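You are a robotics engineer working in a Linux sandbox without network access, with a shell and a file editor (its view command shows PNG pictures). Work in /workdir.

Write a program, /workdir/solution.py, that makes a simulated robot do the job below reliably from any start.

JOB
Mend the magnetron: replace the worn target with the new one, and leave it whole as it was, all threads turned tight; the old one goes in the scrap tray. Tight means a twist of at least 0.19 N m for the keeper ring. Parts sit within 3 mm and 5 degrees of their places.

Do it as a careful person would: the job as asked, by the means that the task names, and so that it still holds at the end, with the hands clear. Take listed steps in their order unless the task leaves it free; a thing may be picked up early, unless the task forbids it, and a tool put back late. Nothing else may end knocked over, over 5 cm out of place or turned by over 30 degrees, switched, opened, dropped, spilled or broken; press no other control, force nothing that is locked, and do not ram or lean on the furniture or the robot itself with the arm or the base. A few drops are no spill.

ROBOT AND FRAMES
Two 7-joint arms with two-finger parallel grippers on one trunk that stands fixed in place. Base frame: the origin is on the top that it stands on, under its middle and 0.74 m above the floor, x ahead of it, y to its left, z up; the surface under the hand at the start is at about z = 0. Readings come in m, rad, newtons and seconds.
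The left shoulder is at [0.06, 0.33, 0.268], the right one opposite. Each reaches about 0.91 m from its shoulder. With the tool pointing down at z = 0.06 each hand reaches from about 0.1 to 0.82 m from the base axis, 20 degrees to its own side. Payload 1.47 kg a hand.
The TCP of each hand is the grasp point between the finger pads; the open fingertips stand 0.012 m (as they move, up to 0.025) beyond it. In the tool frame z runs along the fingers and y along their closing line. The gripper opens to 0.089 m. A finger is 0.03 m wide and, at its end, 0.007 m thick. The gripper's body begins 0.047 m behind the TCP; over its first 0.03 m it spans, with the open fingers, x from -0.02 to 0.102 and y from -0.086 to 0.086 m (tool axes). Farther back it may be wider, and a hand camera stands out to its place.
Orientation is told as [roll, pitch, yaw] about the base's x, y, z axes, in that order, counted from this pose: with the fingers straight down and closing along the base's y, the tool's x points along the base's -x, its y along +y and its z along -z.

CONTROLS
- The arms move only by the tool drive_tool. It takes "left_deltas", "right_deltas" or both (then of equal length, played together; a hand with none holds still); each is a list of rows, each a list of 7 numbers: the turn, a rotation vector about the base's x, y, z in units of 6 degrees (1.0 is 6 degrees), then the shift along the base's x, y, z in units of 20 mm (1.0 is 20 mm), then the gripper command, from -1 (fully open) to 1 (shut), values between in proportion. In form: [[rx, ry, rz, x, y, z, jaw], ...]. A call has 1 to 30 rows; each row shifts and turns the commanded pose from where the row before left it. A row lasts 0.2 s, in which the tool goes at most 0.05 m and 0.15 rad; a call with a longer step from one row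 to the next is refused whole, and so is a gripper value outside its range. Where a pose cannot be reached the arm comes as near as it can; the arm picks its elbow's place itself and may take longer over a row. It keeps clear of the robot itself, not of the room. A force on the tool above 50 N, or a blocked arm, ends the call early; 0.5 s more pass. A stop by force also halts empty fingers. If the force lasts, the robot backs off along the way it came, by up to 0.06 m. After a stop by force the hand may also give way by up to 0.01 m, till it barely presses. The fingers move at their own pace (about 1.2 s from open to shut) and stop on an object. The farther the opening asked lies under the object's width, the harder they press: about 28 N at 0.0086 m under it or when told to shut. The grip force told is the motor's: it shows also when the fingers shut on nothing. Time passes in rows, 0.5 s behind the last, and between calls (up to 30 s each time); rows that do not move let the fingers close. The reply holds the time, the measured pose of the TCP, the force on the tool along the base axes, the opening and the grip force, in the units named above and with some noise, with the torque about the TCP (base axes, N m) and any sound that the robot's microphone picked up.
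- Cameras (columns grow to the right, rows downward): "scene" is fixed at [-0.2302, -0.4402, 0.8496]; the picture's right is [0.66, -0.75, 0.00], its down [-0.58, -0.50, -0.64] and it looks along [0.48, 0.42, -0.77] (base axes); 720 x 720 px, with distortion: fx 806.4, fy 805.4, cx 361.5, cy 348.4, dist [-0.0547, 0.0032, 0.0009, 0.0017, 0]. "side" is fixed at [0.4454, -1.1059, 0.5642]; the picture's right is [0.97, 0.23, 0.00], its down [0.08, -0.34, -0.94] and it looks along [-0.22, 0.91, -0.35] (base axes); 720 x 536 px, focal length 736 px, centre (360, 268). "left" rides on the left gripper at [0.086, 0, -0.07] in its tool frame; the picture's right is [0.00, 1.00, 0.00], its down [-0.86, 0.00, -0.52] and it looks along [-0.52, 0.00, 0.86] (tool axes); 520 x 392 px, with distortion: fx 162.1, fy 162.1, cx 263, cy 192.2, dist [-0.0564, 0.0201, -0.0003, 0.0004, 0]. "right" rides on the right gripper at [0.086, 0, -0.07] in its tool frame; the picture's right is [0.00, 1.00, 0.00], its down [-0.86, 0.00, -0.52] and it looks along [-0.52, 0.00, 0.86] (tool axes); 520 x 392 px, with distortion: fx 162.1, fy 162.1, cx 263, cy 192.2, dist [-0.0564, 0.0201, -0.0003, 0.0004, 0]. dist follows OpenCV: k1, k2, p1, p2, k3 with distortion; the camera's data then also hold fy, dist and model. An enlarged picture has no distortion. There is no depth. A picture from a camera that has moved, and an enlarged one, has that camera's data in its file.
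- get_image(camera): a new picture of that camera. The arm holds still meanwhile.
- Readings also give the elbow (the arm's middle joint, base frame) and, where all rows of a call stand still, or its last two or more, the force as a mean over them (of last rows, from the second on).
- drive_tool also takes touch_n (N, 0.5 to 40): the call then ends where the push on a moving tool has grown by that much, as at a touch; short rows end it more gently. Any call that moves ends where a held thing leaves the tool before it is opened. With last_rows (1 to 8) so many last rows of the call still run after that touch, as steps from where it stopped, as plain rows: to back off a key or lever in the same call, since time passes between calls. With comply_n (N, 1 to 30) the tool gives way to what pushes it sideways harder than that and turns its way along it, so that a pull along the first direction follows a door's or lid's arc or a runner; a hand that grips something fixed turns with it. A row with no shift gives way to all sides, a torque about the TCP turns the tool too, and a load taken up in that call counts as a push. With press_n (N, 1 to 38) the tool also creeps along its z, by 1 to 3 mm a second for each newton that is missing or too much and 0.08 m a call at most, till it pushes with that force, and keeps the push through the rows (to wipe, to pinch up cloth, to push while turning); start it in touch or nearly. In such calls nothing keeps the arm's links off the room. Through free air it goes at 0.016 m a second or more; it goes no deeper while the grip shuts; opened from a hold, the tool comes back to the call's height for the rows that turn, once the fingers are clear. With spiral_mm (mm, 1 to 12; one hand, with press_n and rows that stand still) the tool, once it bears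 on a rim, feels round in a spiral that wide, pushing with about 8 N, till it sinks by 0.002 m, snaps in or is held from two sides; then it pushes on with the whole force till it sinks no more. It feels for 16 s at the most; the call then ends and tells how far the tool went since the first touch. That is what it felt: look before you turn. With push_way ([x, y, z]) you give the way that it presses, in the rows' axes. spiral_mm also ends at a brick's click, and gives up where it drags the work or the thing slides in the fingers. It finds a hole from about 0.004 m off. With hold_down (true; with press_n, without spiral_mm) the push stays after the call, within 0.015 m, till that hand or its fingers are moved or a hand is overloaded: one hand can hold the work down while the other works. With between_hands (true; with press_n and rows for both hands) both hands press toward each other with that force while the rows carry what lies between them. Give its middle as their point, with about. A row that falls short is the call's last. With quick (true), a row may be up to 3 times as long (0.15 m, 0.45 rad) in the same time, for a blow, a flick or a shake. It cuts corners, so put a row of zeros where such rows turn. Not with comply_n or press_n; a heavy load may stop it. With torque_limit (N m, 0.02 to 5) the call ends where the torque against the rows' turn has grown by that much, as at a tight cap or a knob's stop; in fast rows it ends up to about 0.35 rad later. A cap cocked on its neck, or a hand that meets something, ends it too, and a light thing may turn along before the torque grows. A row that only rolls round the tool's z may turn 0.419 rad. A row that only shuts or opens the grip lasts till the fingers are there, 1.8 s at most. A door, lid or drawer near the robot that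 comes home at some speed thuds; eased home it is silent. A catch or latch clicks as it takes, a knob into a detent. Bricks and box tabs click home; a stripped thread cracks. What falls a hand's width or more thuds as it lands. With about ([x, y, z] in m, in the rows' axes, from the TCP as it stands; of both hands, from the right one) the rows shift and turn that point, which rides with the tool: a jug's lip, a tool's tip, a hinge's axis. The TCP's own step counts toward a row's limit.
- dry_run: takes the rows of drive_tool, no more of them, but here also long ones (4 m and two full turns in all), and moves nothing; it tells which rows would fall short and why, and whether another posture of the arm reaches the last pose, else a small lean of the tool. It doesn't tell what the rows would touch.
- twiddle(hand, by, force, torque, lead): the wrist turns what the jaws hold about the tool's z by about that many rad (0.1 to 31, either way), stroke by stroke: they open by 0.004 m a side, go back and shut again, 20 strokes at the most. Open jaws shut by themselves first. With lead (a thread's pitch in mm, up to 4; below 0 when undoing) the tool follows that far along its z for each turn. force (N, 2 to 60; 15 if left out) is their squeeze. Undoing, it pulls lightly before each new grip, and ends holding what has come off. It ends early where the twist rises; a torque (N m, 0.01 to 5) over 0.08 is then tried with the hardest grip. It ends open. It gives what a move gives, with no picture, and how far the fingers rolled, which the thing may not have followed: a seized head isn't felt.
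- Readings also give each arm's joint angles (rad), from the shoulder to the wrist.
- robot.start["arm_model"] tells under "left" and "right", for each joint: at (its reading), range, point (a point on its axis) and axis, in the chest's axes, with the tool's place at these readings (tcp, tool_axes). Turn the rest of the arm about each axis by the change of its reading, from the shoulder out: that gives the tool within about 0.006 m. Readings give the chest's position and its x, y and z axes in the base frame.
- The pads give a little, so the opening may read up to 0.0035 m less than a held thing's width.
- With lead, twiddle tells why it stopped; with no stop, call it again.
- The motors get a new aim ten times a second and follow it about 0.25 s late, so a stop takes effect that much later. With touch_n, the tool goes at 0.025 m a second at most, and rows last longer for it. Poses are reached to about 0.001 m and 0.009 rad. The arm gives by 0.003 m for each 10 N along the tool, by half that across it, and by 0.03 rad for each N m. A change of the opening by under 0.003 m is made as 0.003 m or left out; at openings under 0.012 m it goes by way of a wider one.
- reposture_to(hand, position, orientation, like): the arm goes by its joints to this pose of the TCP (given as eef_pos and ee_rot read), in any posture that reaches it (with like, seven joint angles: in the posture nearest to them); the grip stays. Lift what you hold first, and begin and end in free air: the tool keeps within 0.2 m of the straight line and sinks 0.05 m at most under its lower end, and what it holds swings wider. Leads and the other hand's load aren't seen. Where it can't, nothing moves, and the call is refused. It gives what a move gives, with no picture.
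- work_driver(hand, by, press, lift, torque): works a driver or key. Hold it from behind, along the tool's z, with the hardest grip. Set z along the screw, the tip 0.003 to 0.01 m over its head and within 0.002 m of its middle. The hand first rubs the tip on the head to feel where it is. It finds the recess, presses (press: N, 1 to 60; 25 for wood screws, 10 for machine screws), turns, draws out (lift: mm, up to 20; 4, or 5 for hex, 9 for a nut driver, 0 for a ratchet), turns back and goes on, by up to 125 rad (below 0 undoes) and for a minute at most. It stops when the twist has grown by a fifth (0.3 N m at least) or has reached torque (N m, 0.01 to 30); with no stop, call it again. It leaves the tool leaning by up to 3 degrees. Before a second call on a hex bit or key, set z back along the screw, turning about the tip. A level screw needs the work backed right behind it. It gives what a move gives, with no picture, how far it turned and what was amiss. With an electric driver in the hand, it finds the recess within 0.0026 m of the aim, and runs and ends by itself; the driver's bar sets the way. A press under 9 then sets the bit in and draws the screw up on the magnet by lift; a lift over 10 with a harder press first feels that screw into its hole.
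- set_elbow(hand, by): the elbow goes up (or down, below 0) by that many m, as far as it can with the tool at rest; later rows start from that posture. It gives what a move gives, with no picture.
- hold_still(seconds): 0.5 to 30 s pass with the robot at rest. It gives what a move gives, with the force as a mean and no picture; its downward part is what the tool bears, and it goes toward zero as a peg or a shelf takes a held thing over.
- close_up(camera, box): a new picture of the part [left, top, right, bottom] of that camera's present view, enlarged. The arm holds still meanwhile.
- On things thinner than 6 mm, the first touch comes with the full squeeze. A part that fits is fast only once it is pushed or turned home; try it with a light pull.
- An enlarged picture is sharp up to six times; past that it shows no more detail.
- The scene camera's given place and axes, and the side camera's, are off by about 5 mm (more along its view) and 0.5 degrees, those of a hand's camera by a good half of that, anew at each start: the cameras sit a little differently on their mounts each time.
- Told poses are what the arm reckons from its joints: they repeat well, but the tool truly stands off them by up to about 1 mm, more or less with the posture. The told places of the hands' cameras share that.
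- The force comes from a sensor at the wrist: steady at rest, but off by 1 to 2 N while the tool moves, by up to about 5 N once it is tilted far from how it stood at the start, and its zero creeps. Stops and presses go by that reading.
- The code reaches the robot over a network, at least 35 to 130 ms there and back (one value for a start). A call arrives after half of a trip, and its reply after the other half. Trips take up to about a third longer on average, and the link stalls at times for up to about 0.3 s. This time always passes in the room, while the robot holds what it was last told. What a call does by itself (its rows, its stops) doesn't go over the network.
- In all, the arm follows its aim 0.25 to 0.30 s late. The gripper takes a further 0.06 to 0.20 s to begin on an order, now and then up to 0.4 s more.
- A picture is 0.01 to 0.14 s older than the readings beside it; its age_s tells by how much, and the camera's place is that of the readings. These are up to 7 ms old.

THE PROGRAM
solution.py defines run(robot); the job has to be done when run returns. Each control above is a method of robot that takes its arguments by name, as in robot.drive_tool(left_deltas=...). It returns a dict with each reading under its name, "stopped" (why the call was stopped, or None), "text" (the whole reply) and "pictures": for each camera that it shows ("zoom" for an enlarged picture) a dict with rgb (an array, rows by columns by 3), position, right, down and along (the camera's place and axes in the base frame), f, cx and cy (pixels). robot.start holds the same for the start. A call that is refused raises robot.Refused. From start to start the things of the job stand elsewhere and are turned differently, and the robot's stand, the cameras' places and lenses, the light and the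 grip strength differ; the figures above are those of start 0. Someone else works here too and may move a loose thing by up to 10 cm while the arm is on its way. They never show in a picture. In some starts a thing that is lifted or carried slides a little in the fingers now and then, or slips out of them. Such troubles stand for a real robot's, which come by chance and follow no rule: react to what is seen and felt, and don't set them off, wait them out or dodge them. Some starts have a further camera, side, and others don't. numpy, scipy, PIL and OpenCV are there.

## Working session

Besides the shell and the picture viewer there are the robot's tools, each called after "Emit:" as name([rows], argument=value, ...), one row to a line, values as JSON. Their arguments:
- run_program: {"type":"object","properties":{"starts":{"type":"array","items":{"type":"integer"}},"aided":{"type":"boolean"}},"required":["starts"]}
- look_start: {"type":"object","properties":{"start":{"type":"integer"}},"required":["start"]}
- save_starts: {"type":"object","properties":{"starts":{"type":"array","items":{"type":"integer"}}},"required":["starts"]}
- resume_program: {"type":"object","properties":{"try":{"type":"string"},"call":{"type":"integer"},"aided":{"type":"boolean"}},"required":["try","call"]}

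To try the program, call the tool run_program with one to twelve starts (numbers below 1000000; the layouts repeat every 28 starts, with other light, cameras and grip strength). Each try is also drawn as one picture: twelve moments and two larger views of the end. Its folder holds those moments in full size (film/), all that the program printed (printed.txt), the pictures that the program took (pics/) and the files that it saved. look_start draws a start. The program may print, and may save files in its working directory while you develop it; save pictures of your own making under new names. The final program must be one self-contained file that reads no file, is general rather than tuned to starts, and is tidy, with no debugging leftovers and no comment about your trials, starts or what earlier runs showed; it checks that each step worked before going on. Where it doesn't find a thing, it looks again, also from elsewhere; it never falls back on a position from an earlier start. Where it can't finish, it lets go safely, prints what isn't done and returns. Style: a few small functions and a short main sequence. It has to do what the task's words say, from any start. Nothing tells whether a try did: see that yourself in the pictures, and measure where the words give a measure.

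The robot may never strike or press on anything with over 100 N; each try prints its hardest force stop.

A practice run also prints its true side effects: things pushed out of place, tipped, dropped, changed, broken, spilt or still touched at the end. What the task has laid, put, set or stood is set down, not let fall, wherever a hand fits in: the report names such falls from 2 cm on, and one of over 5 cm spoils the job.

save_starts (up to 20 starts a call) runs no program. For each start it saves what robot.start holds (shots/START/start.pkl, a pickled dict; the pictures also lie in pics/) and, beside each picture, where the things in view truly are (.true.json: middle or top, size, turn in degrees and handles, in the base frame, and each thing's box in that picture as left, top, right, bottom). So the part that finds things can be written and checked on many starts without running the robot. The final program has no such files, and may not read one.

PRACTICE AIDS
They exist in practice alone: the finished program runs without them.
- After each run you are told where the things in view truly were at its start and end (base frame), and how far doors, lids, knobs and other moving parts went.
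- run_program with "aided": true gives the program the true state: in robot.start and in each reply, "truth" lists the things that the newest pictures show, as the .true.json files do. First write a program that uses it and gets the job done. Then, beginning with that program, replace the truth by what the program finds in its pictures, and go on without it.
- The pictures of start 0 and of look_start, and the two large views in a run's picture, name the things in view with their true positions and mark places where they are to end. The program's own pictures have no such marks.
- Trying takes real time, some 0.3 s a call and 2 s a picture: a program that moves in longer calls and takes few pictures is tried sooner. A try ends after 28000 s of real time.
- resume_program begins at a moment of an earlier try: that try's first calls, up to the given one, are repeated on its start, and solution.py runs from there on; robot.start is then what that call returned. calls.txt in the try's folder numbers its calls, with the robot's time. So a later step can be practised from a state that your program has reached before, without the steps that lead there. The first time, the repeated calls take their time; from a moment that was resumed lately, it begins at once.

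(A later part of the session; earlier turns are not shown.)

```bash
cd /workdir; cat s2/c_sight.py s2/d_things.py s2/e_bench.py
```

```text
# --------------------------------------------------------------------- pictures

def sample(image, pixels):
    """The image's values at pixels (..., 2), interpolated."""
    flat = np.clip(pixels, -9, 9999).astype(np.float32).reshape(-1, 2)
    padded = np.resize(flat, (len(flat) // 1024 + 1, 1024, 2))
    values = cv2.remap(image, padded, None, cv2.INTER_LINEAR, borderMode=cv2.BORDER_REPLICATE)
    return values.reshape((-1,) + image.shape[2:])[:len(flat)].reshape(pixels.shape[:-1] + image.shape[2:])


class View:
    """A picture and the camera that took it; the mount error corrects the camera's told place."""

    def __init__(self, picture, mount_error=np.zeros(6)):
        self.rgb = np.asarray(picture["rgb"], dtype=np.float32)
        self.told = Frame(np.array(picture["position"], dtype=float),
                          np.array([picture["right"], picture["down"], picture["along"]], dtype=float).T)
        self.focal = np.array([picture["f"], picture.get("fy", picture["f"])])
        self.centre = np.array([picture["cx"], picture["cy"]])
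        self.dist = picture.get("dist")
        self.gradients = {}
        self.correct(mount_error)

    def correct(self, mount_error):
        self.camera = self.told @ Frame(mount_error[:3], rotation(mount_error[3:]))

    def project(self, points):
        local = self.camera.local(points)
        xy = local[..., :2] / np.maximum(local[..., 2:], 1e-3)
        if self.dist is not None:
            r2 = np.minimum(np.sum(xy ** 2, axis=-1, keepdims=True), 9.0)
            xy = xy * (1 + self.dist[0] * r2 + self.dist[1] * r2 ** 2)
        return xy * self.focal + self.centre

    def inside(self, pixels):
        height, width = self.rgb.shape[:2]
        return (abs(pixels[..., 0] - width / 2) < width / 2 - 4) & (abs(pixels[..., 1] - height / 2) < height / 2 - 4)

    def outline(self, points, tangents):
        """Pixels of edge points, and the edges' normals in the picture."""
        pixels = self.project(points)
        return pixels, unit(self.project(points + 1e-4 * tangents) - pixels)[..., ::-1] * (1, -1)

    def contrast(self, pixels, normals, blur):
        """How clearly the picture shows an edge with this normal at these pixels, from 0 to 1."""
        if blur not in self.gradients:
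            logs = cv2.GaussianBlur(np.log(self.rgb + 20), (0, 0), blur)
            gx, gy = (cv2.Sobel(logs, -1, *order, scale=blur / 8) for order in ((1, 0), (0, 1)))
            self.gradients[blur] = np.stack([np.sum(g, axis=-1) for g in (gx * gx, gx * gy, gy * gy)], axis=-1)
        xx, xy, yy = np.moveaxis(sample(self.gradients[blur], pixels), -1, 0)
        nx, ny = np.moveaxis(normals.astype(np.float32), -1, 0)
        across = np.maximum(nx * nx * xx + 2 * nx * ny * xy + ny * ny * yy, 0)
        strength = np.maximum(np.sqrt(across) - 2 * np.sqrt(np.maximum(xx + yy - across, 0)), 0)
        return self.inside(pixels) * strength / (strength + 0.025)

    def nearest_edges(self, pixels, normals, reach):
        """The best edge within reach along each normal: how far off it is, and its contrast."""
        offsets = steps(reach + 0.5, 0.5)
        line = self.contrast(pixels[:, None] + offsets[:, None] * normals[:, None], normals[:, None], 1.0)
        before, here, after = line[:, :-2], line[:, 1:-1], line[:, 2:]
        peaks = here * ((here > before) & (here >= after) & (here > 0.2))
        exact = offsets[1:-1] + 0.25 * (before - after) / np.minimum(before - 2 * here + after, -1e-6)
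        best = np.arange(len(line)), np.argmax(peaks * np.exp(-(offsets[1:-1] / (0.6 * reach)) ** 2), axis=1)
        return np.where(peaks[best] > 0, exact[best], 0), peaks[best]


def coverage(found, normals):
    """The share of an outline that shows, as a geometric mean over two directions: a straight edge proves little."""
    directions = (normals[..., 0] + 1j * normals[..., 1]) ** 2
    seen, whole = (np.mean(w, axis=-1) ** 2 - abs(np.mean(w * directions, axis=-1)) ** 2 for w in (found, 1 + 0 * found))
    return np.sqrt(np.maximum(seen, 0) / np.maximum(whole, 0.1))


def match_edges(layout, spread, reaches):
    """Adjust parameters, each free by about its spread, until the model's edges lie on the pictures'.

    layout(parameters) gives (view, points, tangents) for each picture.
    Returns the parameters and the share of the edges that were found.
    """
    def gaps(x):
        return [np.sum((view.project(points) - pixels) * normals, axis=-1)
                for (view, points, _), (pixels, normals, _) in zip(layout(x * spread), targets)]

    def misses(x):
        scaled = weights * np.concatenate(gaps(x)) / (reach / 6)
        return np.append(reach / 6 * np.sign(scaled) * np.sqrt(np.log1p(scaled ** 2)), 0.3 * x)

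    x = np.zeros(len(spread))
    for reach in reaches:
        targets = []
        for view, points, tangents in layout(x * spread):
            pixels, normals = view.outline(points, tangents)
            offsets, weights = view.nearest_edges(pixels, normals, reach)
            targets.append((pixels + offsets[:, None] * normals, normals, weights))
        weights = np.concatenate([target[2] for target in targets])
        x = least_squares(misses, x, max_nfev=6).x
    return x * spread, np.mean([coverage((abs(gap) < 1) & (contrast > 0), normals)
                                for gap, (_, normals, contrast) in zip(gaps(x), targets)])


def scan(shape, frame, shifts, views, step):
    """How well the two best pictures show the shape at each of the shifts, which lie a step apart."""
    middle = frame.nudged(shifts.mean(axis=0))
    scores = []
    for view in views:
        points, tangents = (a[::len(a) // 100 + 1] for a in shape.edges(middle, view.camera.position))
        pixels, normals = view.outline(frame.place(points) + shifts[:, None], tangents @ frame.axes.T)
        blur = 0.5 * step * view.focal[0] / np.linalg.norm(middle.position - view.camera.position)
        scores.append(coverage(view.contrast(pixels, normals, max(1.0, round(2 * blur) / 2)), normals))
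    return np.sort(scores, axis=0)[-2:].mean(axis=0)


def refine(shape, frame, views, spread, reaches=(6, 4, 3, 2.5)):
    """The shape's exact frame, given a near one, and the share of its edges that were found.

    The arm's place is not quite as told, so the sight lines of the views may pass each other by a little.
    """
    seen = [(view, *shape.edges(frame, view.camera.position)) for view in views]
    across = unit(np.cross(*(views[k].camera.position - frame.position for k in (0, -1))))

    def layout(step):
        moved = frame.nudged(step[:3], frame.axes @ step[3:6])
        return [(view, moved.place(points) + way * step[6] * across, tangents @ moved.axes.T)
                for way, (view, points, tangents) in zip(np.linspace(-1, 1, len(seen)), seen)]

    step, support = match_edges(layout, np.array([*spread, 0.0003]), reaches)
    return frame.nudged(step[:3], frame.axes @ step[3:6]), support


def best_few(points, scores, count, distance):
    """Indices of the highest scores whose points lie at least the distance apart."""
    chosen, scores = [], np.array(scores, dtype=float)
    while len(chosen) < count and np.isfinite(scores).any():
        chosen.append(np.argmax(scores))
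        scores[np.linalg.norm(points - points[chosen[-1]], axis=1) < distance] = -np.inf
    return chosen


def measure(thing, guess, views):
    """The thing's frame near the guess, and the share of its edges that were found.

    A tilt away from the guess is only believed if it is distinct.
    """
    shifts = lattice(steps(0.005, 0.001), steps(0.005, 0.001), steps(0.006, 0.001) - 0.003)
    shape, turn = thing.shape, 0.0 if thing.round else 0.03
    scores = scan(shape, guess, shifts, views, 0.001) - 4 * np.linalg.norm(shifts, axis=1)
    frame, support = max((refine(shape, guess.nudged(shifts[k]), views, [0.002] * 3 + [0, 0, turn], (4, 3, 2.5))
                          for k in best_few(shifts, scores, 3, 0.0018)), key=lambda fit: fit[1])
    tilted, more = refine(shape, frame, views, [0.002] * 3 + [0.06, 0.06, turn], (10, 8, 6, 4, 3, 2.5))
    distinct = (more - support - 0.02) * tilted.seen_from(frame).tilt > 0.001
    return (tilted, more) if distinct else (frame, support)


# ----------------------------------------------------------------------- things

def spun(count, tilt=np.eye(3)):
    """An attitude at so many turns about the vertical."""
    return [rotation(UP * turn) @ tilt for turn in around(count)]


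def tilted(*angles):
    """The attitudes of a round thing at these angles from upright."""
    return [axes for angle in angles for axes in spun(max(int(24 * np.sin(angle)), 1), rotation([angle, 0, 0]))]


@dataclass(eq=False)
class Thing:
    name: str
    shape: Shape
    attitudes: list             # ways in which it may lie
    round: bool = True
    floors: tuple = (0.0,)      # heights on which it may stand
    seat: Frame = None          # its place on the magnetron
    sure: float = 0.55          # the share of its edges that leaves no doubt
    frame: Frame = None         # where it was last seen
    lost: bool = True

    def put_at(self, frame):
        self.frame, self.lost = frame, False

    def is_seat(self, frame):
        return self.seat is not None and np.linalg.norm(self.seat.local(frame.position) - 0.005 * UP) < 0.007

    @cached_property
    def middle(self):
        return (self.shape.points.min(axis=0) + self.shape.points.max(axis=0)) / 2

    @cached_property
    def radius(self):
        return np.linalg.norm(self.shape.points - self.middle, axis=1).max()

    @property
    def centre(self):
        return self.frame.place(self.middle)


HOME = (0.002, 0.0013, 0.03)    # how far aside, how high and how tilted a part may sit in its seat


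@dataclass(eq=False)
class Part(Thing):
    sure: float = 0.67
    width: float = 0.0          # between the fingers
    reach: float = 0.006        # how far the fingertips go past half its height
    push_opening: float = 0.0   # of the fingers, when their tips press it home
    leeway: tuple = (0.002, 0.005, 0.09)    # like HOME, before it is made fast
    either_way_up: bool = False
    grip_side: float = None     # the direction in which it was last gripped, in its own axes
    misses: int = 0             # attempts to take it since it was last held


def make_parts():
    """Shutter, chimney, ground shield, keeper ring, worn and new target, with seats in the magnetron's axes."""
    two_sided, one_sided = tilted(*np.linspace(0, np.pi / 2, 5)), tilted(*np.linspace(0, np.pi, 9))
    left, right = (spun(36, rotation([0, -0.26, 0]) @ rotation([way * np.pi / 2, 0, 0])) for way in (1, -1))
    return [Part("shutter", SHUTTER, spun(36) + left + right, round=False, width=0.022, reach=-0.003,
                 seat=Frame(np.array([0, -0.0654, 0.101]), rotation(UP * np.pi / 2))),
            Part("chimney", CHIMNEY, two_sided, seat=Frame(0.075 * UP), width=0.052, either_way_up=True, leeway=HOME),
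            Part("ground shield", SHIELD, one_sided, seat=Frame(0.032 * UP), width=0.059, reach=0.002,
                 push_opening=0.034),
            Part("keeper ring", RING, one_sided, seat=Frame(0.0547 * UP), width=0.051),
            Part("worn target", WORN_TARGET, one_sided, seat=Frame(0.06 * UP), width=0.038, either_way_up=True),
            Part("new target", NEW_TARGET, two_sided, seat=Frame(0.06 * UP), width=0.038, either_way_up=True,
                 floors=(0.0, STAND_HEIGHT), leeway=(0.0013, 0.003, 0.06))]


# -------------------------------------------------------------------- the bench

OVERLAP = 0.22          # the share of a thing that may seem to lie in others, since they overhang and give way
CELL = 0.005
CORNER = np.array([-0.05, -0.80])
GRID = lattice(CORNER[0] + CELL * np.arange(150), CORNER[1] + CELL * np.arange(320)).reshape(150, 320, 3)


def signed_distance(blocked):
    return CELL * (ndimage.distance_transform_edt(~blocked) - ndimage.distance_transform_edt(blocked))


def bare_top(view):
    """Where a whole picture shows the blue top; the white gripper body tells the colour cast."""
    logs = np.log(cv2.GaussianBlur(view.rgb, (0, 0), 0.8) + 8)
    tints = logs[..., ::2] - logs[..., 1:2]
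    red, blue = np.moveaxis(tints - np.median(tints[-40:, 180:340], axis=(0, 1)), -1, 0)
    bluish = blue - red > 0.2
    if not bluish.any():
        return bluish
    depth, hue, light = (a - np.median(a[bluish]) for a in (np.log(np.maximum(blue - red, 1e-3)),
                                                           np.arctan2(blue, -red), logs[..., 1]))
    patches, _ = ndimage.label(ndimage.binary_opening((depth > -1.2) & (abs(hue) < 0.4) & (light > -0.7), iterations=2))
    return (patches > 0) & (np.bincount(patches.ravel())[patches] > 2000)


def free_cells(views):
    """The cells of the grid that some picture shows bare."""
    free = np.zeros(GRID.shape[:2], bool)
    for view in views:
        pixels, eye = view.project(GRID), view.camera.position
        free |= ((apart(GRID, eye) < 1.6 * eye[2]) & view.inside(pixels)
                 & (sample(bare_top(view).astype(np.float32), pixels) > 0.9))
    return ndimage.binary_closing(ndimage.binary_opening(free))


class Relief:
    """How high things stand over each millimetre of the bench, with a tight and with a roomy margin."""

    def __init__(self, things, clutter):
        heights = cv2.resize(clutter.astype(np.float32), None, fx=5, fy=5)
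        for thing in things:
            points = thing.frame.place(thing.shape.skin)
            np.maximum.at(heights, self.cells(points), points[:, 2] + 0.0005)
        self.tight, self.roomy = (cv2.dilate(heights, cv2.getStructuringElement(cv2.MORPH_ELLIPSE, (size, size)))
                                  for size in (3, 19))
        self.covered = self.tight[self.cells(GRID)] > 0

    def cells(self, points):
        index = np.clip(np.round(1000 * (points[..., :2] - CORNER)) + 2, 0, 5 * np.array(GRID.shape[:2]) - 1)
        return index[..., 0].astype(int), index[..., 1].astype(int)

    def gap(self, points, roomy=False):
        """How far a body of points (..., n, 3) can sink before it touches."""
        return np.min(points[..., 2] - (self.roomy if roomy else self.tight)[self.cells(points)], axis=-1)

    def overlap(self, points):
        """The share of a body of points (..., n, 3) that lies within things."""
        return np.mean(points[..., 2] < self.tight[self.cells(points)] - 0.0025, axis=-1)


def lack(need, have):
    return np.maximum(need - have, 0)


class Bench:
    """What is known of the top and of the things on it."""

    def __init__(self):
        self.parts = make_parts()
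        self.magnetron = Thing("magnetron", WHOLE_MAGNETRON, spun(36), round=False)
        self.tray = Thing("scrap tray", TRAY, spun(36)[:9], round=False)
        self.stand = Thing("new target on its stand", STAND + NEW_TARGET.moved(z=1000 * STAND_HEIGHT), spun(1))
        self.free = np.zeros(GRID.shape[:2], bool)
        self.clutter = np.zeros(GRID.shape[:2])

    def others(self, without):
        return [thing for thing in (self.magnetron, self.tray, self.stand, *self.parts)
                if thing is not without and not thing.lost]

    def rivals(self, thing):
        """The known things that a search might take for this one."""
        others = self.others(thing)
        if isinstance(thing, Part):
            return [part for part in others if part in self.parts and part.round and not part.is_seat(part.frame)]
        return [other for other in others if other not in self.parts]

    def relief(self, without=None, clutter=True):
        return Relief(self.others(without), clutter * self.clutter)

    def map_clutter(self):
        """What is neither bare nor known counts as an obstacle that rises steeply from its front.

        Off the top may be a wall, whose upstand looks like more of the top.
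        """
        known = signed_distance(self.relief(clutter=False).covered) < 0.012
        unknown = ndimage.binary_opening(~self.free & ~known, iterations=3)
        hull = cv2.convexHull(np.int32(np.argwhere(self.free)[:, ::-1]))
        top = cv2.fillConvexPoly(np.zeros(self.free.shape, np.uint8), hull, 1)
        top = ndimage.binary_erosion(top, np.ones((2 * round(0.11 / CELL) + 1, 3)))
        x = GRID[..., 0]
        behind_front = x - np.maximum.accumulate(np.where(unknown & (x > 0.15), CORNER[0], x), axis=0)
        depth = np.maximum(ndimage.maximum_filter1d(behind_front, 21, axis=1), -signed_distance(~self.free))
        self.clutter = np.where(top | (x < 0.1), unknown * np.minimum(0.05 + 2.5 * depth, 0.27), 0.6)

    def in_tray(self, part):
        inside = self.tray.frame.local(part.centre)
        return not part.lost and np.max(abs(inside[:2])) < 0.045 and inside[2] < 0.025

    def parking(self, part, shoulder):
        """Bare places near the magnetron with room for the hand, there and on the way; the best first."""
        room = signed_distance(~self.free | self.relief(part).covered)
        span, way = apart(GRID, shoulder), self.magnetron.frame.position - GRID
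        tightness = lack(0.13, signed_distance(self.clutter > 0)).astype(np.float32)
        costs = (np.linalg.norm(way, axis=-1) + 10 * (lack(0.29, span) + lack(span, 0.62) + lack(0.13, GRID[..., 0]))
                 + 20 * lack(part.radius + 0.02, room) + 3 * lack(part.radius + 0.065, room) + 3 * tightness
                 + sum(sample(tightness, ((GRID + share * way)[..., :2] - CORNER)[..., ::-1] / CELL)
                       for share in (0.25, 0.5, 0.75)))
        spots = GRID.reshape(-1, 3)
        level = rotation(UP * part.frame.turn)
        return [Frame(spots[k] - at_height(level @ part.middle, 0), level)
                for k in best_few(spots, -costs.ravel(), 3, 0.04)]


def likelihood(frame):
    """Things seldom stay on edge, and are easily imagined so."""
    return 1 - 0.1 * np.sin(frame.tilt)


def may_rest(thing, frame, relief):
    """Whether the thing could lie like this: in its seat, on a floor, or on other things but not in them."""
    body = frame.place(thing.shape.skin)
    foot = body[:, 2].min()
    borne = relief.gap(body) < 0.004 or any(abs(foot - floor) < 0.004 for floor in thing.floors)
    perched = abs(frame.axes[2, 2]) < 0.3 and foot > max(0.012, 2 * thing.middle[2])
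    return thing.is_seat(frame) or borne and relief.overlap(body) < OVERLAP and not perched


def plausible(thing, fits, relief):
    """Those of the fits, each a frame and its support, in which the thing may rest; the best first."""
    return sorted((fit for fit in fits if may_rest(thing, fit[0], relief)), key=lambda fit: -fit[1] * likelihood(fit[0]))


def resting_frames(thing, views, spots, step, relief):
    """Frames in which the thing might rest with its middle over one of the spots; the best seen first."""
    frames, scores = [], []
    for axes in thing.attitudes:
        frame = Frame(-axes @ thing.middle, axes)
        body = frame.place(thing.shape.points[::len(thing.shape.points) // 100 + 1])
        level = spots - UP * body[:, 2].min()
        rise = -relief.gap(body + level[:, None])
        shifts = np.vstack([level + UP * floor for floor in thing.floors] + [(level + UP * rise[:, None])[rise > 0.002]])
        shifts = shifts[relief.overlap(body + shifts[:, None]) < OVERLAP]
        score = scan(thing.shape, frame, shifts, views, step) * likelihood(frame)
        for k in best_few(shifts, score, 10 if np.sin(frame.tilt) < 0.1 and thing.round else 3, 0.02):
            frames.append(frame.nudged(shifts[k]))
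            scores.append(score[k])
    return [frames[k] for k in np.argsort(scores)[::-1]]
```

```bash
cd /workdir; cat s2/f_hand.py s2/g_find.py
```

```text
# --------------------------------------------------------------------- the hand

POINTING_DOWN = np.diag([-1.0, 1.0, -1.0])
FULL_OPENING = 0.089
PLAY = 0.011            # by how much open fingers are wider than a part


def tip_length(opening):
    """How far the fingertips stand beyond the TCP; the fingers swing on 55 mm links."""
    return np.sqrt(0.055 ** 2 - (opening / 2 - 0.009) ** 2) - 0.030


@cache
def fingers(width, play=PLAY):
    """Points on the fingers, from open by the play to shut on this width, in tool axes."""
    ys = width / 2 + np.linspace(0.002, 0.008 + play / 2, 5)
    return lattice(steps(0.015, 0.003), [*ys, *-ys], tip_length(width) - np.array([0, 0.012, 0.024]))


@cache
def hand_body(width):
    """Points on the finger links, the gripper's body, its camera and the wrist, in tool axes."""
    links = [lattice(steps(0.02, 0.008), np.array([-1, 1]) * ((width + PLAY) / 2 + out), [tip_length(width) - back])
             for out, back in ((0.012, 0.03), (0.02, 0.036), (0.031, 0.045), (0.042, 0.053))]
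    wrist = [radius * heading(around(24)) - UP * back for radius, back in
             ((0.03, 0.075), (0.04, 0.075), (0.05, 0.075), (0.05, 0.12), (0.05, 0.18), (0.05, 0.25))]
    return np.vstack([*links, *wrist, lattice(steps(0.02, 0.01), steps(0.06, 0.01), [-0.047]),
                      lattice(np.linspace(0.03, 0.108, 9), steps(0.024, 0.008), [-0.047])])


@dataclass
class Pose:
    """A tool pose. The yaw is not wrapped; the lean is a rotation vector in tool axes."""
    position: np.ndarray
    yaw: float
    lean: np.ndarray = field(default_factory=lambda: np.zeros(3))

    @cached_property
    def frame(self):
        return Frame(self.position, rotation(UP * self.yaw) @ POINTING_DOWN @ rotation(self.lean))

    @staticmethod
    def of(frame, yaw_near):
        yaw = yaw_near + wrap(Frame(frame.position, frame.axes @ POINTING_DOWN).turn - yaw_near)
        lean = Rotation.from_matrix(frame.seen_from(Pose(frame.position, yaw).frame).axes).as_rotvec()
        return Pose(frame.position, yaw, lean)

    def shifted(self, shift, turn=0.0):
        return Pose(self.position + shift, self.yaw + turn, self.lean)

    def at(self, z):
        return Pose(at_height(self.position, z), self.yaw, self.lean)

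    def angle_to(self, other):
        return abs(other.yaw - self.yaw) + np.linalg.norm(other.lean - self.lean)

    def line_to(self, goal, step, turn_step):
        """Evenly spaced poses from here (left out) to the goal."""
        count = max(np.linalg.norm(goal.position - self.position) / step, self.angle_to(goal) / turn_step, 1)
        return [Pose(self.position + share * (goal.position - self.position), self.yaw + share * (goal.yaw - self.yaw),
                     self.lean + share * (goal.lean - self.lean))
                for share in np.linspace(0, 1, int(np.ceil(count - 1e-6)) + 1)[1:]]


class Hand:
    """One arm with its gripper and camera."""

    def __init__(self, robot, name):
        self.robot, self.name, self.reply = robot, name, robot.start
        self.side = 1 if name == "left" else -1
        self.shoulder, self.other_shoulder = (at_height(robot.start["arm_model"][arm]["point"][0], 0.0)
                                              for arm in ("left", "right")[::self.side])
        self.aim, self.opening, self.sounds = self.pose, FULL_OPENING, ""
        self.load = self.hold = None        # the part that it carries, and its frame in tool axes
        self.lens = View(robot.start["pictures"][name])
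        self.mount, self.mount_error = self.lens.told.seen_from(self.pose.frame), np.zeros(6)

    def reading(self, key):
        return np.array(self.reply[f"{self.name}_{key}"], dtype=float)

    @property
    def position(self):
        return self.reading("eef_pos")

    @property
    def pose(self):
        axes = Rotation.from_euler("xyz", self.reading("ee_rot")).as_matrix() @ POINTING_DOWN
        roll = self.side * self.reading("joint angles")[6]
        return Pose.of(Frame(self.position, axes), self.easy_yaw(self.position) + roll)

    def easy_yaw(self, position):
        """The yaw at which the wrist is in the middle of its range."""
        return bearing(position - self.shoulder) + np.pi

    def stance(self, frame):
        return Pose.of(frame, self.easy_yaw(frame.position))

    def strain(self, pose):
        """A cost that grows toward the ends of the wrist's range and of the arm's reach, and near the robot.

        A tool that points away from the shoulder brings the forearm down, so that costs too.
        """
        roll = abs(pose.yaw - self.easy_yaw(pose.position))
        arm = at_height(pose.frame.place(-0.247 * UP), 0) - self.shoulder
        span, outward = np.linalg.norm(arm), unit(arm) @ pose.frame.axes[:, 2]
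        room = apart(pose.frame.place(hand_body(0.06)), self.other_shoulder).min()
        return (0.02 * roll + lack(roll, 2.4) + 5 * lack(outward, 0.25)
                + 20 * (lack(span, 0.69) + lack(0.2, span) + lack(0.11, room) + lack(0.05, pose.position[0])))

    def outline(self):
        """Points on the hand with its load, or on the empty hand at any opening, in tool axes."""
        widths = [self.load.width] if self.load else np.linspace(0, FULL_OPENING - PLAY, 4)
        load = [self.hold.place(self.load.shape.skin[::23])] if self.load else []
        return np.vstack([*map(fingers, widths), *map(hand_body, widths), *load])

    def rows(self, poses):
        jaw = float(np.clip(1 - 2 * self.opening / FULL_OPENING, -1, 1))
        rows = []
        for a, b in zip([self.aim] + poses, poses):
            turn = Rotation.from_matrix(b.frame.axes @ a.frame.axes.T).as_rotvec() / np.radians(6)
            shift = (np.round(b.position, 4) - np.round(a.position, 4)) / 0.02
            rows.append([*map(float, turn), *map(float, shift), jaw])
        return {f"{self.name}_deltas": rows}

    def drive(self, poses, **options):
        """Run through the poses. Returns False if the move ended on the way."""
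        for first in range(0, len(poses), 30):
            chunk = poses[first:first + 30]
            self.reply = self.robot.drive_tool(**self.rows(chunk), **options)
            self.sounds += self.reply["text"]
            if self.reply["stopped"] or "out of reach" in self.reply["text"] or "press_n" in options:
                self.aim = self.pose
                if self.load and "left the tool" in str(self.reply["stopped"]):
                    raise Mishap("it slipped out of the fingers")
                return False
            self.aim = chunk[-1]
        return True

    def move(self, goal, speed=0.1, turn_speed=0.7, **options):
        return self.drive(self.aim.line_to(goal, speed / 5, turn_speed / 5), **options)

    def feel_down(self, z, speed, force):
        """Go down to z, or until the tool touches something. Returns how far above z it stopped."""
        before = self.aim
        if not self.move(before.at(z), speed, touch_n=force):
            self.aim = before.at(self.position[2])
        return self.position[2] - z

    def settle(self, position):
        """Nudge the aim until the tool is measured over the position; the joints move in small steps."""
        for _ in range(4):
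            miss = at_height(position - self.position, 0)
            if np.linalg.norm(miss) < 0.0004:
                break
            self.drive([self.aim.shifted(miss * (1.0 if np.linalg.norm(miss) > 0.001 else 0.6))] * 2)

    def route(self, goal, relief):
        """The way to the goal, or to as near above it as is safe: round the shoulders, and just over all things."""
        way = [self.aim] + self.aim.line_to(goal, 0.007, 0.047)
        for shoulder in (self.shoulder, self.other_shoulder):
            outward = np.array([at_height(pose.position, 0) - shoulder for pose in way])
            spans = np.linalg.norm(outward, axis=1)
            detours = lack(np.minimum(0.24, np.linspace(spans[0], spans[-1], len(way))), spans)
            way = [pose.shifted(unit(out) * detour) for pose, out, detour in zip(way, outward, detours)]
        outline, clearance = self.outline(), 0.013 if self.load else 0.02
        needs = [pose.position[2] + clearance - relief.gap(pose.frame.place(outline), roomy=True) for pose in way]
        needs = np.maximum(ndimage.maximum_filter1d(needs, 5), min(self.aim.position[2], goal.position[2]))
        needs[[0, -1]] = np.maximum(needs[[0, -1]], [self.aim.position[2], goal.position[2]])
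        index = np.arange(len(way))
        heights = np.max(needs - 0.007 * abs(index - index[:, None]), axis=1)
        corners = [pose.at(z) for pose, z in zip(way, heights)]
        return corners[:-1:3] + [corners[-1], goal.at(needs[-1])]

    def reaches(self, poses):
        try:
            return "every row is in reach" in self.robot.dry_run(**self.rows(poses))["text"]
        except self.robot.Refused:
            return False

    def go_to_best(self, options, relief):
        """Travel to the cheapest option in reach and return it; each is (cost, pose, poses to follow, ...)."""
        costs = np.array([cost + max(map(self.strain, [pose, *later])) for cost, pose, later, *_ in options])
        for _ in range(min(len(options), 50)):
            best = np.argmin(costs)
            _, goal, later, *_ = options[best]
            way = self.route(goal, relief)
            low = max(pose.position[2] for pose in way) < 0.45
            if low and self.reaches(way[:-2:len(way) // 12 + 1] + way[-2:] + later) and self.follow(way):
                return options[best]
            costs += [0.3 * (goal.angle_to(pose) < 0.3 and apart(goal.position, pose.position) < 0.03)
                      for _, pose, *_ in options]
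            costs[best] = np.inf
        raise Mishap("the hand cannot get there")

    def follow(self, way):
        """Go along a route, then put the elbow back up. Returns False if the arm fell short."""
        poses = [pose for a, b in zip([self.aim] + way, way) for pose in a.line_to(b, 0.031, 0.145)]
        arrived = self.drive(poses) or np.linalg.norm(self.position - way[-1].position) < 0.004
        if not arrived and self.reply["stopped"]:
            raise Mishap("the arm was held up")
        if abs(self.reading("joint angles")[4]) > 0.2 and np.linalg.norm(self.aim.lean) < 0.2:
            self.reply = self.robot.set_elbow(hand=self.name, by=0.3)
        return arrived

    def reposture(self, like):
        """Keep the tool's pose, in the posture nearest to these joint angles."""
        with suppress(self.robot.Refused):
            self.reply = self.robot.reposture_to(hand=self.name, position=self.position.tolist(),
                                                 orientation=self.reading("ee_rot").tolist(), like=like)
            self.aim = self.pose

    def rise(self, relief):
        self.follow(self.route(self.aim.shifted(0.03 * UP), relief))

    def grip(self, opening):
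        self.opening, self.load = opening, None
        self.drive([self.aim] * 2)

    def grips(self, part):
        return abs(self.reading("width") - part.width + 0.0005) < 0.003

    def rest(self):
        self.reply = self.robot.hold_still(seconds=0.5)

    def look(self):
        return View(self.robot.get_image(camera=self.name)["pictures"][self.name], self.mount_error)

    def look_closely(self, point, radius):
        """An enlarged picture of what lies within the radius of the point."""
        self.lens.camera = self.pose.frame @ self.mount
        pixels = self.lens.project(point + radius * unit(lattice(*[(-1, 0, 1)] * 3)))
        size = np.array(self.lens.rgb.shape[1::-1])
        box = size * np.clip(np.max(np.ptp(pixels, axis=0) / size), 1 / 6, 1)
        corner = np.clip((pixels.min(axis=0) + pixels.max(axis=0) - box) / 2, 0, size - box)
        reply = self.robot.close_up(camera=self.name, box=[int(v) for v in (*corner, *(corner + box))])
        return View(reply["pictures"]["zoom"], self.mount_error)


# ---------------------------------------------------------------------- finding

LOOKOUT_HEIGHT = 0.31
SEEN = 0.43             # the share of a thing's edges that must show


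def stand_aside(hand, bench):
    """Swing the idle right arm out to its side, and turn the bulge of its shoulder away from the work."""
    goal = at_height(hand.shoulder + 0.52 * heading(hand.side * np.pi / 2), 0.34)
    roll = np.clip(hand.aim.yaw - hand.easy_yaw(hand.position), -2.4, 2.4)
    hand.follow(hand.route(Pose(goal, hand.easy_yaw(goal) + roll), bench.relief()))
    hand.reposture([1.3, -0.2, -2.8, *hand.reading("joint angles")[3:].tolist()])


def hover(hand, bench, point, yaw):
    """Bring the empty hand to about this point and yaw."""
    relief, outline, options = bench.relief(), hand.outline(), []
    for turn, shift in product(steps(1.5, 0.3), [np.zeros(3), *(0.04 * heading(around(6))), *(0.09 * heading(around(6)))]):
        pose = hand.stance(Pose(point + shift, yaw + turn).frame)
        climb = lack(0.02, relief.gap(pose.frame.place(outline), roomy=True))
        options.append((abs(turn) + 8 * np.linalg.norm(shift) + 6 * climb, pose, []))
    hand.go_to_best(options, relief)


def straighten(hand, bench):
    """If the arm has got out of its usual posture, bring it back high over the bench."""
    _, _, upper_arm, _, forearm, wrist, _ = hand.reading("joint angles")
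    if abs(upper_arm) > 1.8 or abs(forearm) > 2 or wrist < 0:
        point = np.array([0.3, 0.1, LOOKOUT_HEIGHT + 0.05])
        hover(hand, bench, point, hand.easy_yaw(point))
        hand.reposture([0.76, -0.6, 0.0, 2.2, 0.0, 1.3, 0.0])


def look_around(hand, bench, point, radius, stations):
    """Close pictures of a point from stations, each a turn of the wrist and a height above the point."""
    hand.opening = FULL_OPENING
    easy, views = hand.easy_yaw(point), []
    for turn, height in stations[::-1 if hand.aim.yaw > easy else 1]:
        hover(hand, bench, point + height * UP, easy + turn)
        views.append(hand.look_closely(point, radius))
    return views


def overview(hand, bench, turn=0.0):
    """Whole pictures of the bench from two places, looking both ways."""
    hand.opening = FULL_OPENING
    views = []
    for y, yaw in ((0.17, 0), (0.17, np.pi), (-0.15, np.pi), (-0.15, 0)):
        hover(hand, bench, np.array([0.28, y + 0.1 * turn, LOOKOUT_HEIGHT]), yaw + turn)
        views.append(hand.look())
    return views


def see(hand, thing, guess):
    """The thing's frame from one close look, or None if it is not about where it was expected."""
    frame, support = measure(thing, guess, [hand.look_closely(guess.place(thing.middle), thing.radius + 0.015)])
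    return frame if support > SEEN else None


def examine(hand, bench, thing, guess):
    """Look at a place from two sides. Returns the likeliest frame of the thing there, and its support."""
    point, relief = guess.place(thing.middle), bench.relief(thing, clutter=False)
    views = look_around(hand, bench, point, thing.radius + 0.025, [(-0.9, 0.11), (0.9, 0.11)])
    spots = at_height(point, 0) + lattice(steps(0.015, 0.0025), steps(0.015, 0.0025))
    fits = [measure(thing, frame, views) for frame in [guess] + resting_frames(thing, views, spots, 0.0025, relief)[:8]]
    fits += [measure(thing, frame, views) for frame, _ in sorted(fits, key=lambda fit: -fit[1])[:3]]
    return next(iter(plausible(thing, fits, relief)), (guess, 0.0))


def calibrate(hand, bench, magnetron, guess):
    """Measure the magnetron's frame and the error of the camera's mount together. Returns the frame and its support."""
    views = look_around(hand, bench, guess.position + 0.01 * UP, 0.125, [(-1.2, 0.17), (0.0, 0.21), (1.2, 0.17)])
    shifts = lattice(steps(0.01, 0.002), steps(0.01, 0.002))
    guess = guess.nudged(shifts[np.argmax(scan(magnetron.shape, guess, shifts, views, 0.004))])
    seen = [(view, *magnetron.shape.edges(guess, view.camera.position)) for view in views]

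    def layout(x):
        frame = guess.nudged(x[6:9], x[9] * UP)
        for view in views:
            view.correct(x[:6])
        return [(view, frame.place(points), tangents @ frame.axes.T) for view, points, tangents in seen]

    spread = np.array([0.003] * 3 + [0.005] * 3 + [0.005, 0.005, 0.0, 0.05])
    x, support = match_edges(layout, spread, (16, 12, 9, 6, 4, 3, 2.5, 2.5))
    if support < 0.6:
        return guess, 0.0
    hand.mount_error = x[:6]
    return guess.nudged(x[6:9], x[9] * UP), support


def sightings(hand, bench, thing, views, cells):
    """Rough frames in which pictures may show the thing: a list for the open bench and one for near other things."""
    is_part, relief = isinstance(thing, Part), bench.relief(thing, clutter=False)
    cells = cells & (apart(GRID, hand.shoulder) < 0.78) & (GRID[..., 0] > 0.02)
    cells &= signed_distance(bench.clutter > 0) > 0.01 if is_part else signed_distance(bench.clutter > 0.5) > 0.025
    for other in bench.rivals(thing):
        cells &= apart(GRID, other.centre) > 0.7 * other.radius
    alone = signed_distance(relief.covered) > thing.radius / 2
    for region in filter(np.any, (cells & alone, cells & ~alone)):
        yield resting_frames(thing, views, GRID[region], CELL, relief)


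def distinct(thing, frames, count):
    """The first few of the frames that are not in the same place."""
    centres = np.array([frame.place(thing.middle) for frame in frames])
    return [frames[k] for k in best_few(centres, -np.arange(len(frames)), count, 0.02)]


def nearby_guesses(hand, bench, thing):
    """Frames in which the thing may lie near where it was last seen, the likeliest first."""
    point, relief = at_height(thing.centre, 0.01), bench.relief(thing, clutter=False)
    views = look_around(hand, bench, point, 0.14, [(-1.2, 0.2), (0.0, 0.2), (1.2, 0.2)])
    spread = [0.003] * 3 + [0.15 * isinstance(thing, Part)] * 2 + [0.0 if thing.round else 0.1]
    fits = [refine(thing.shape, frame, views, spread, (8, 6, 4, 3))
            for frames in sightings(hand, bench, thing, views, apart(GRID, point) < 0.16) for frame in frames[:100]]
    return distinct(thing, [frame for frame, _ in plausible(thing, fits, relief)], 6)


def guesses(hand, bench, thing, views):
    """Frames in which a lost thing may lie: near its last place, in its seat, and then anywhere on the bench."""
    if thing.frame is not None:
        with suppress(Mishap):
            frames = nearby_guesses(hand, bench, thing)
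            yield from frames[:1] + [thing.seat] * isinstance(thing, Part) + frames[1:]
    for turn in (0.0, 0.7, -0.7):
        views = views or overview(hand, bench, turn)
        inset = -signed_distance(~free_cells(views))
        for frames in sightings(hand, bench, thing, views, (inset > thing.radius / 2 - 0.03) & (inset < 0.1)):
            yield from distinct(thing, frames, 3)
        views = None


def find(hand, bench, thing, views=None, check=None):
    """Search for a thing until a close look leaves no doubt, or else take the best find. The survey gives views."""
    thing.lost, best = True, (None, SEEN)
    for guess in guesses(hand, bench, thing, views):
        if views:
            thing.put_at(guess)
            bench.map_clutter()
            thing.lost = True
        with suppress(Mishap):
            best = max(best, (check or examine)(hand, bench, thing, guess), key=lambda fit: fit[1])
        if best[1] > thing.sure:
            break
    if best[0] is None:
        raise Failure(f"the {thing.name} was not found")
    thing.put_at(best[0])


def locate(hand, bench, thing):
    """Look at a thing that is in view, and search for it if it is not where it was."""
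    frame = see(hand, thing, thing.frame)
    thing.put_at(frame) if frame else find(hand, bench, thing)


def survey(hand, bench):
    """Find the magnetron, the tray and the new target, and map the rest of the bench."""
    views = overview(hand, bench)
    bench.free = free_cells(views)
    bench.map_clutter()
    find(hand, bench, bench.magnetron, views, calibrate)
    bench.magnetron.shape = BARE_MAGNETRON
    for part in bench.parts:
        part.seat = bench.magnetron.frame @ part.seat
    *fitted, new = bench.parts
    for part in fitted:
        part.put_at(part.seat)
    for view in views:
        view.correct(hand.mount_error)
    bench.free = free_cells(views)
    find(hand, bench, bench.tray, views)
    find(hand, bench, bench.stand, views)
    bench.stand.shape = STAND
    new.put_at(bench.stand.frame.nudged(STAND_HEIGHT * UP))
    bench.map_clutter()
```

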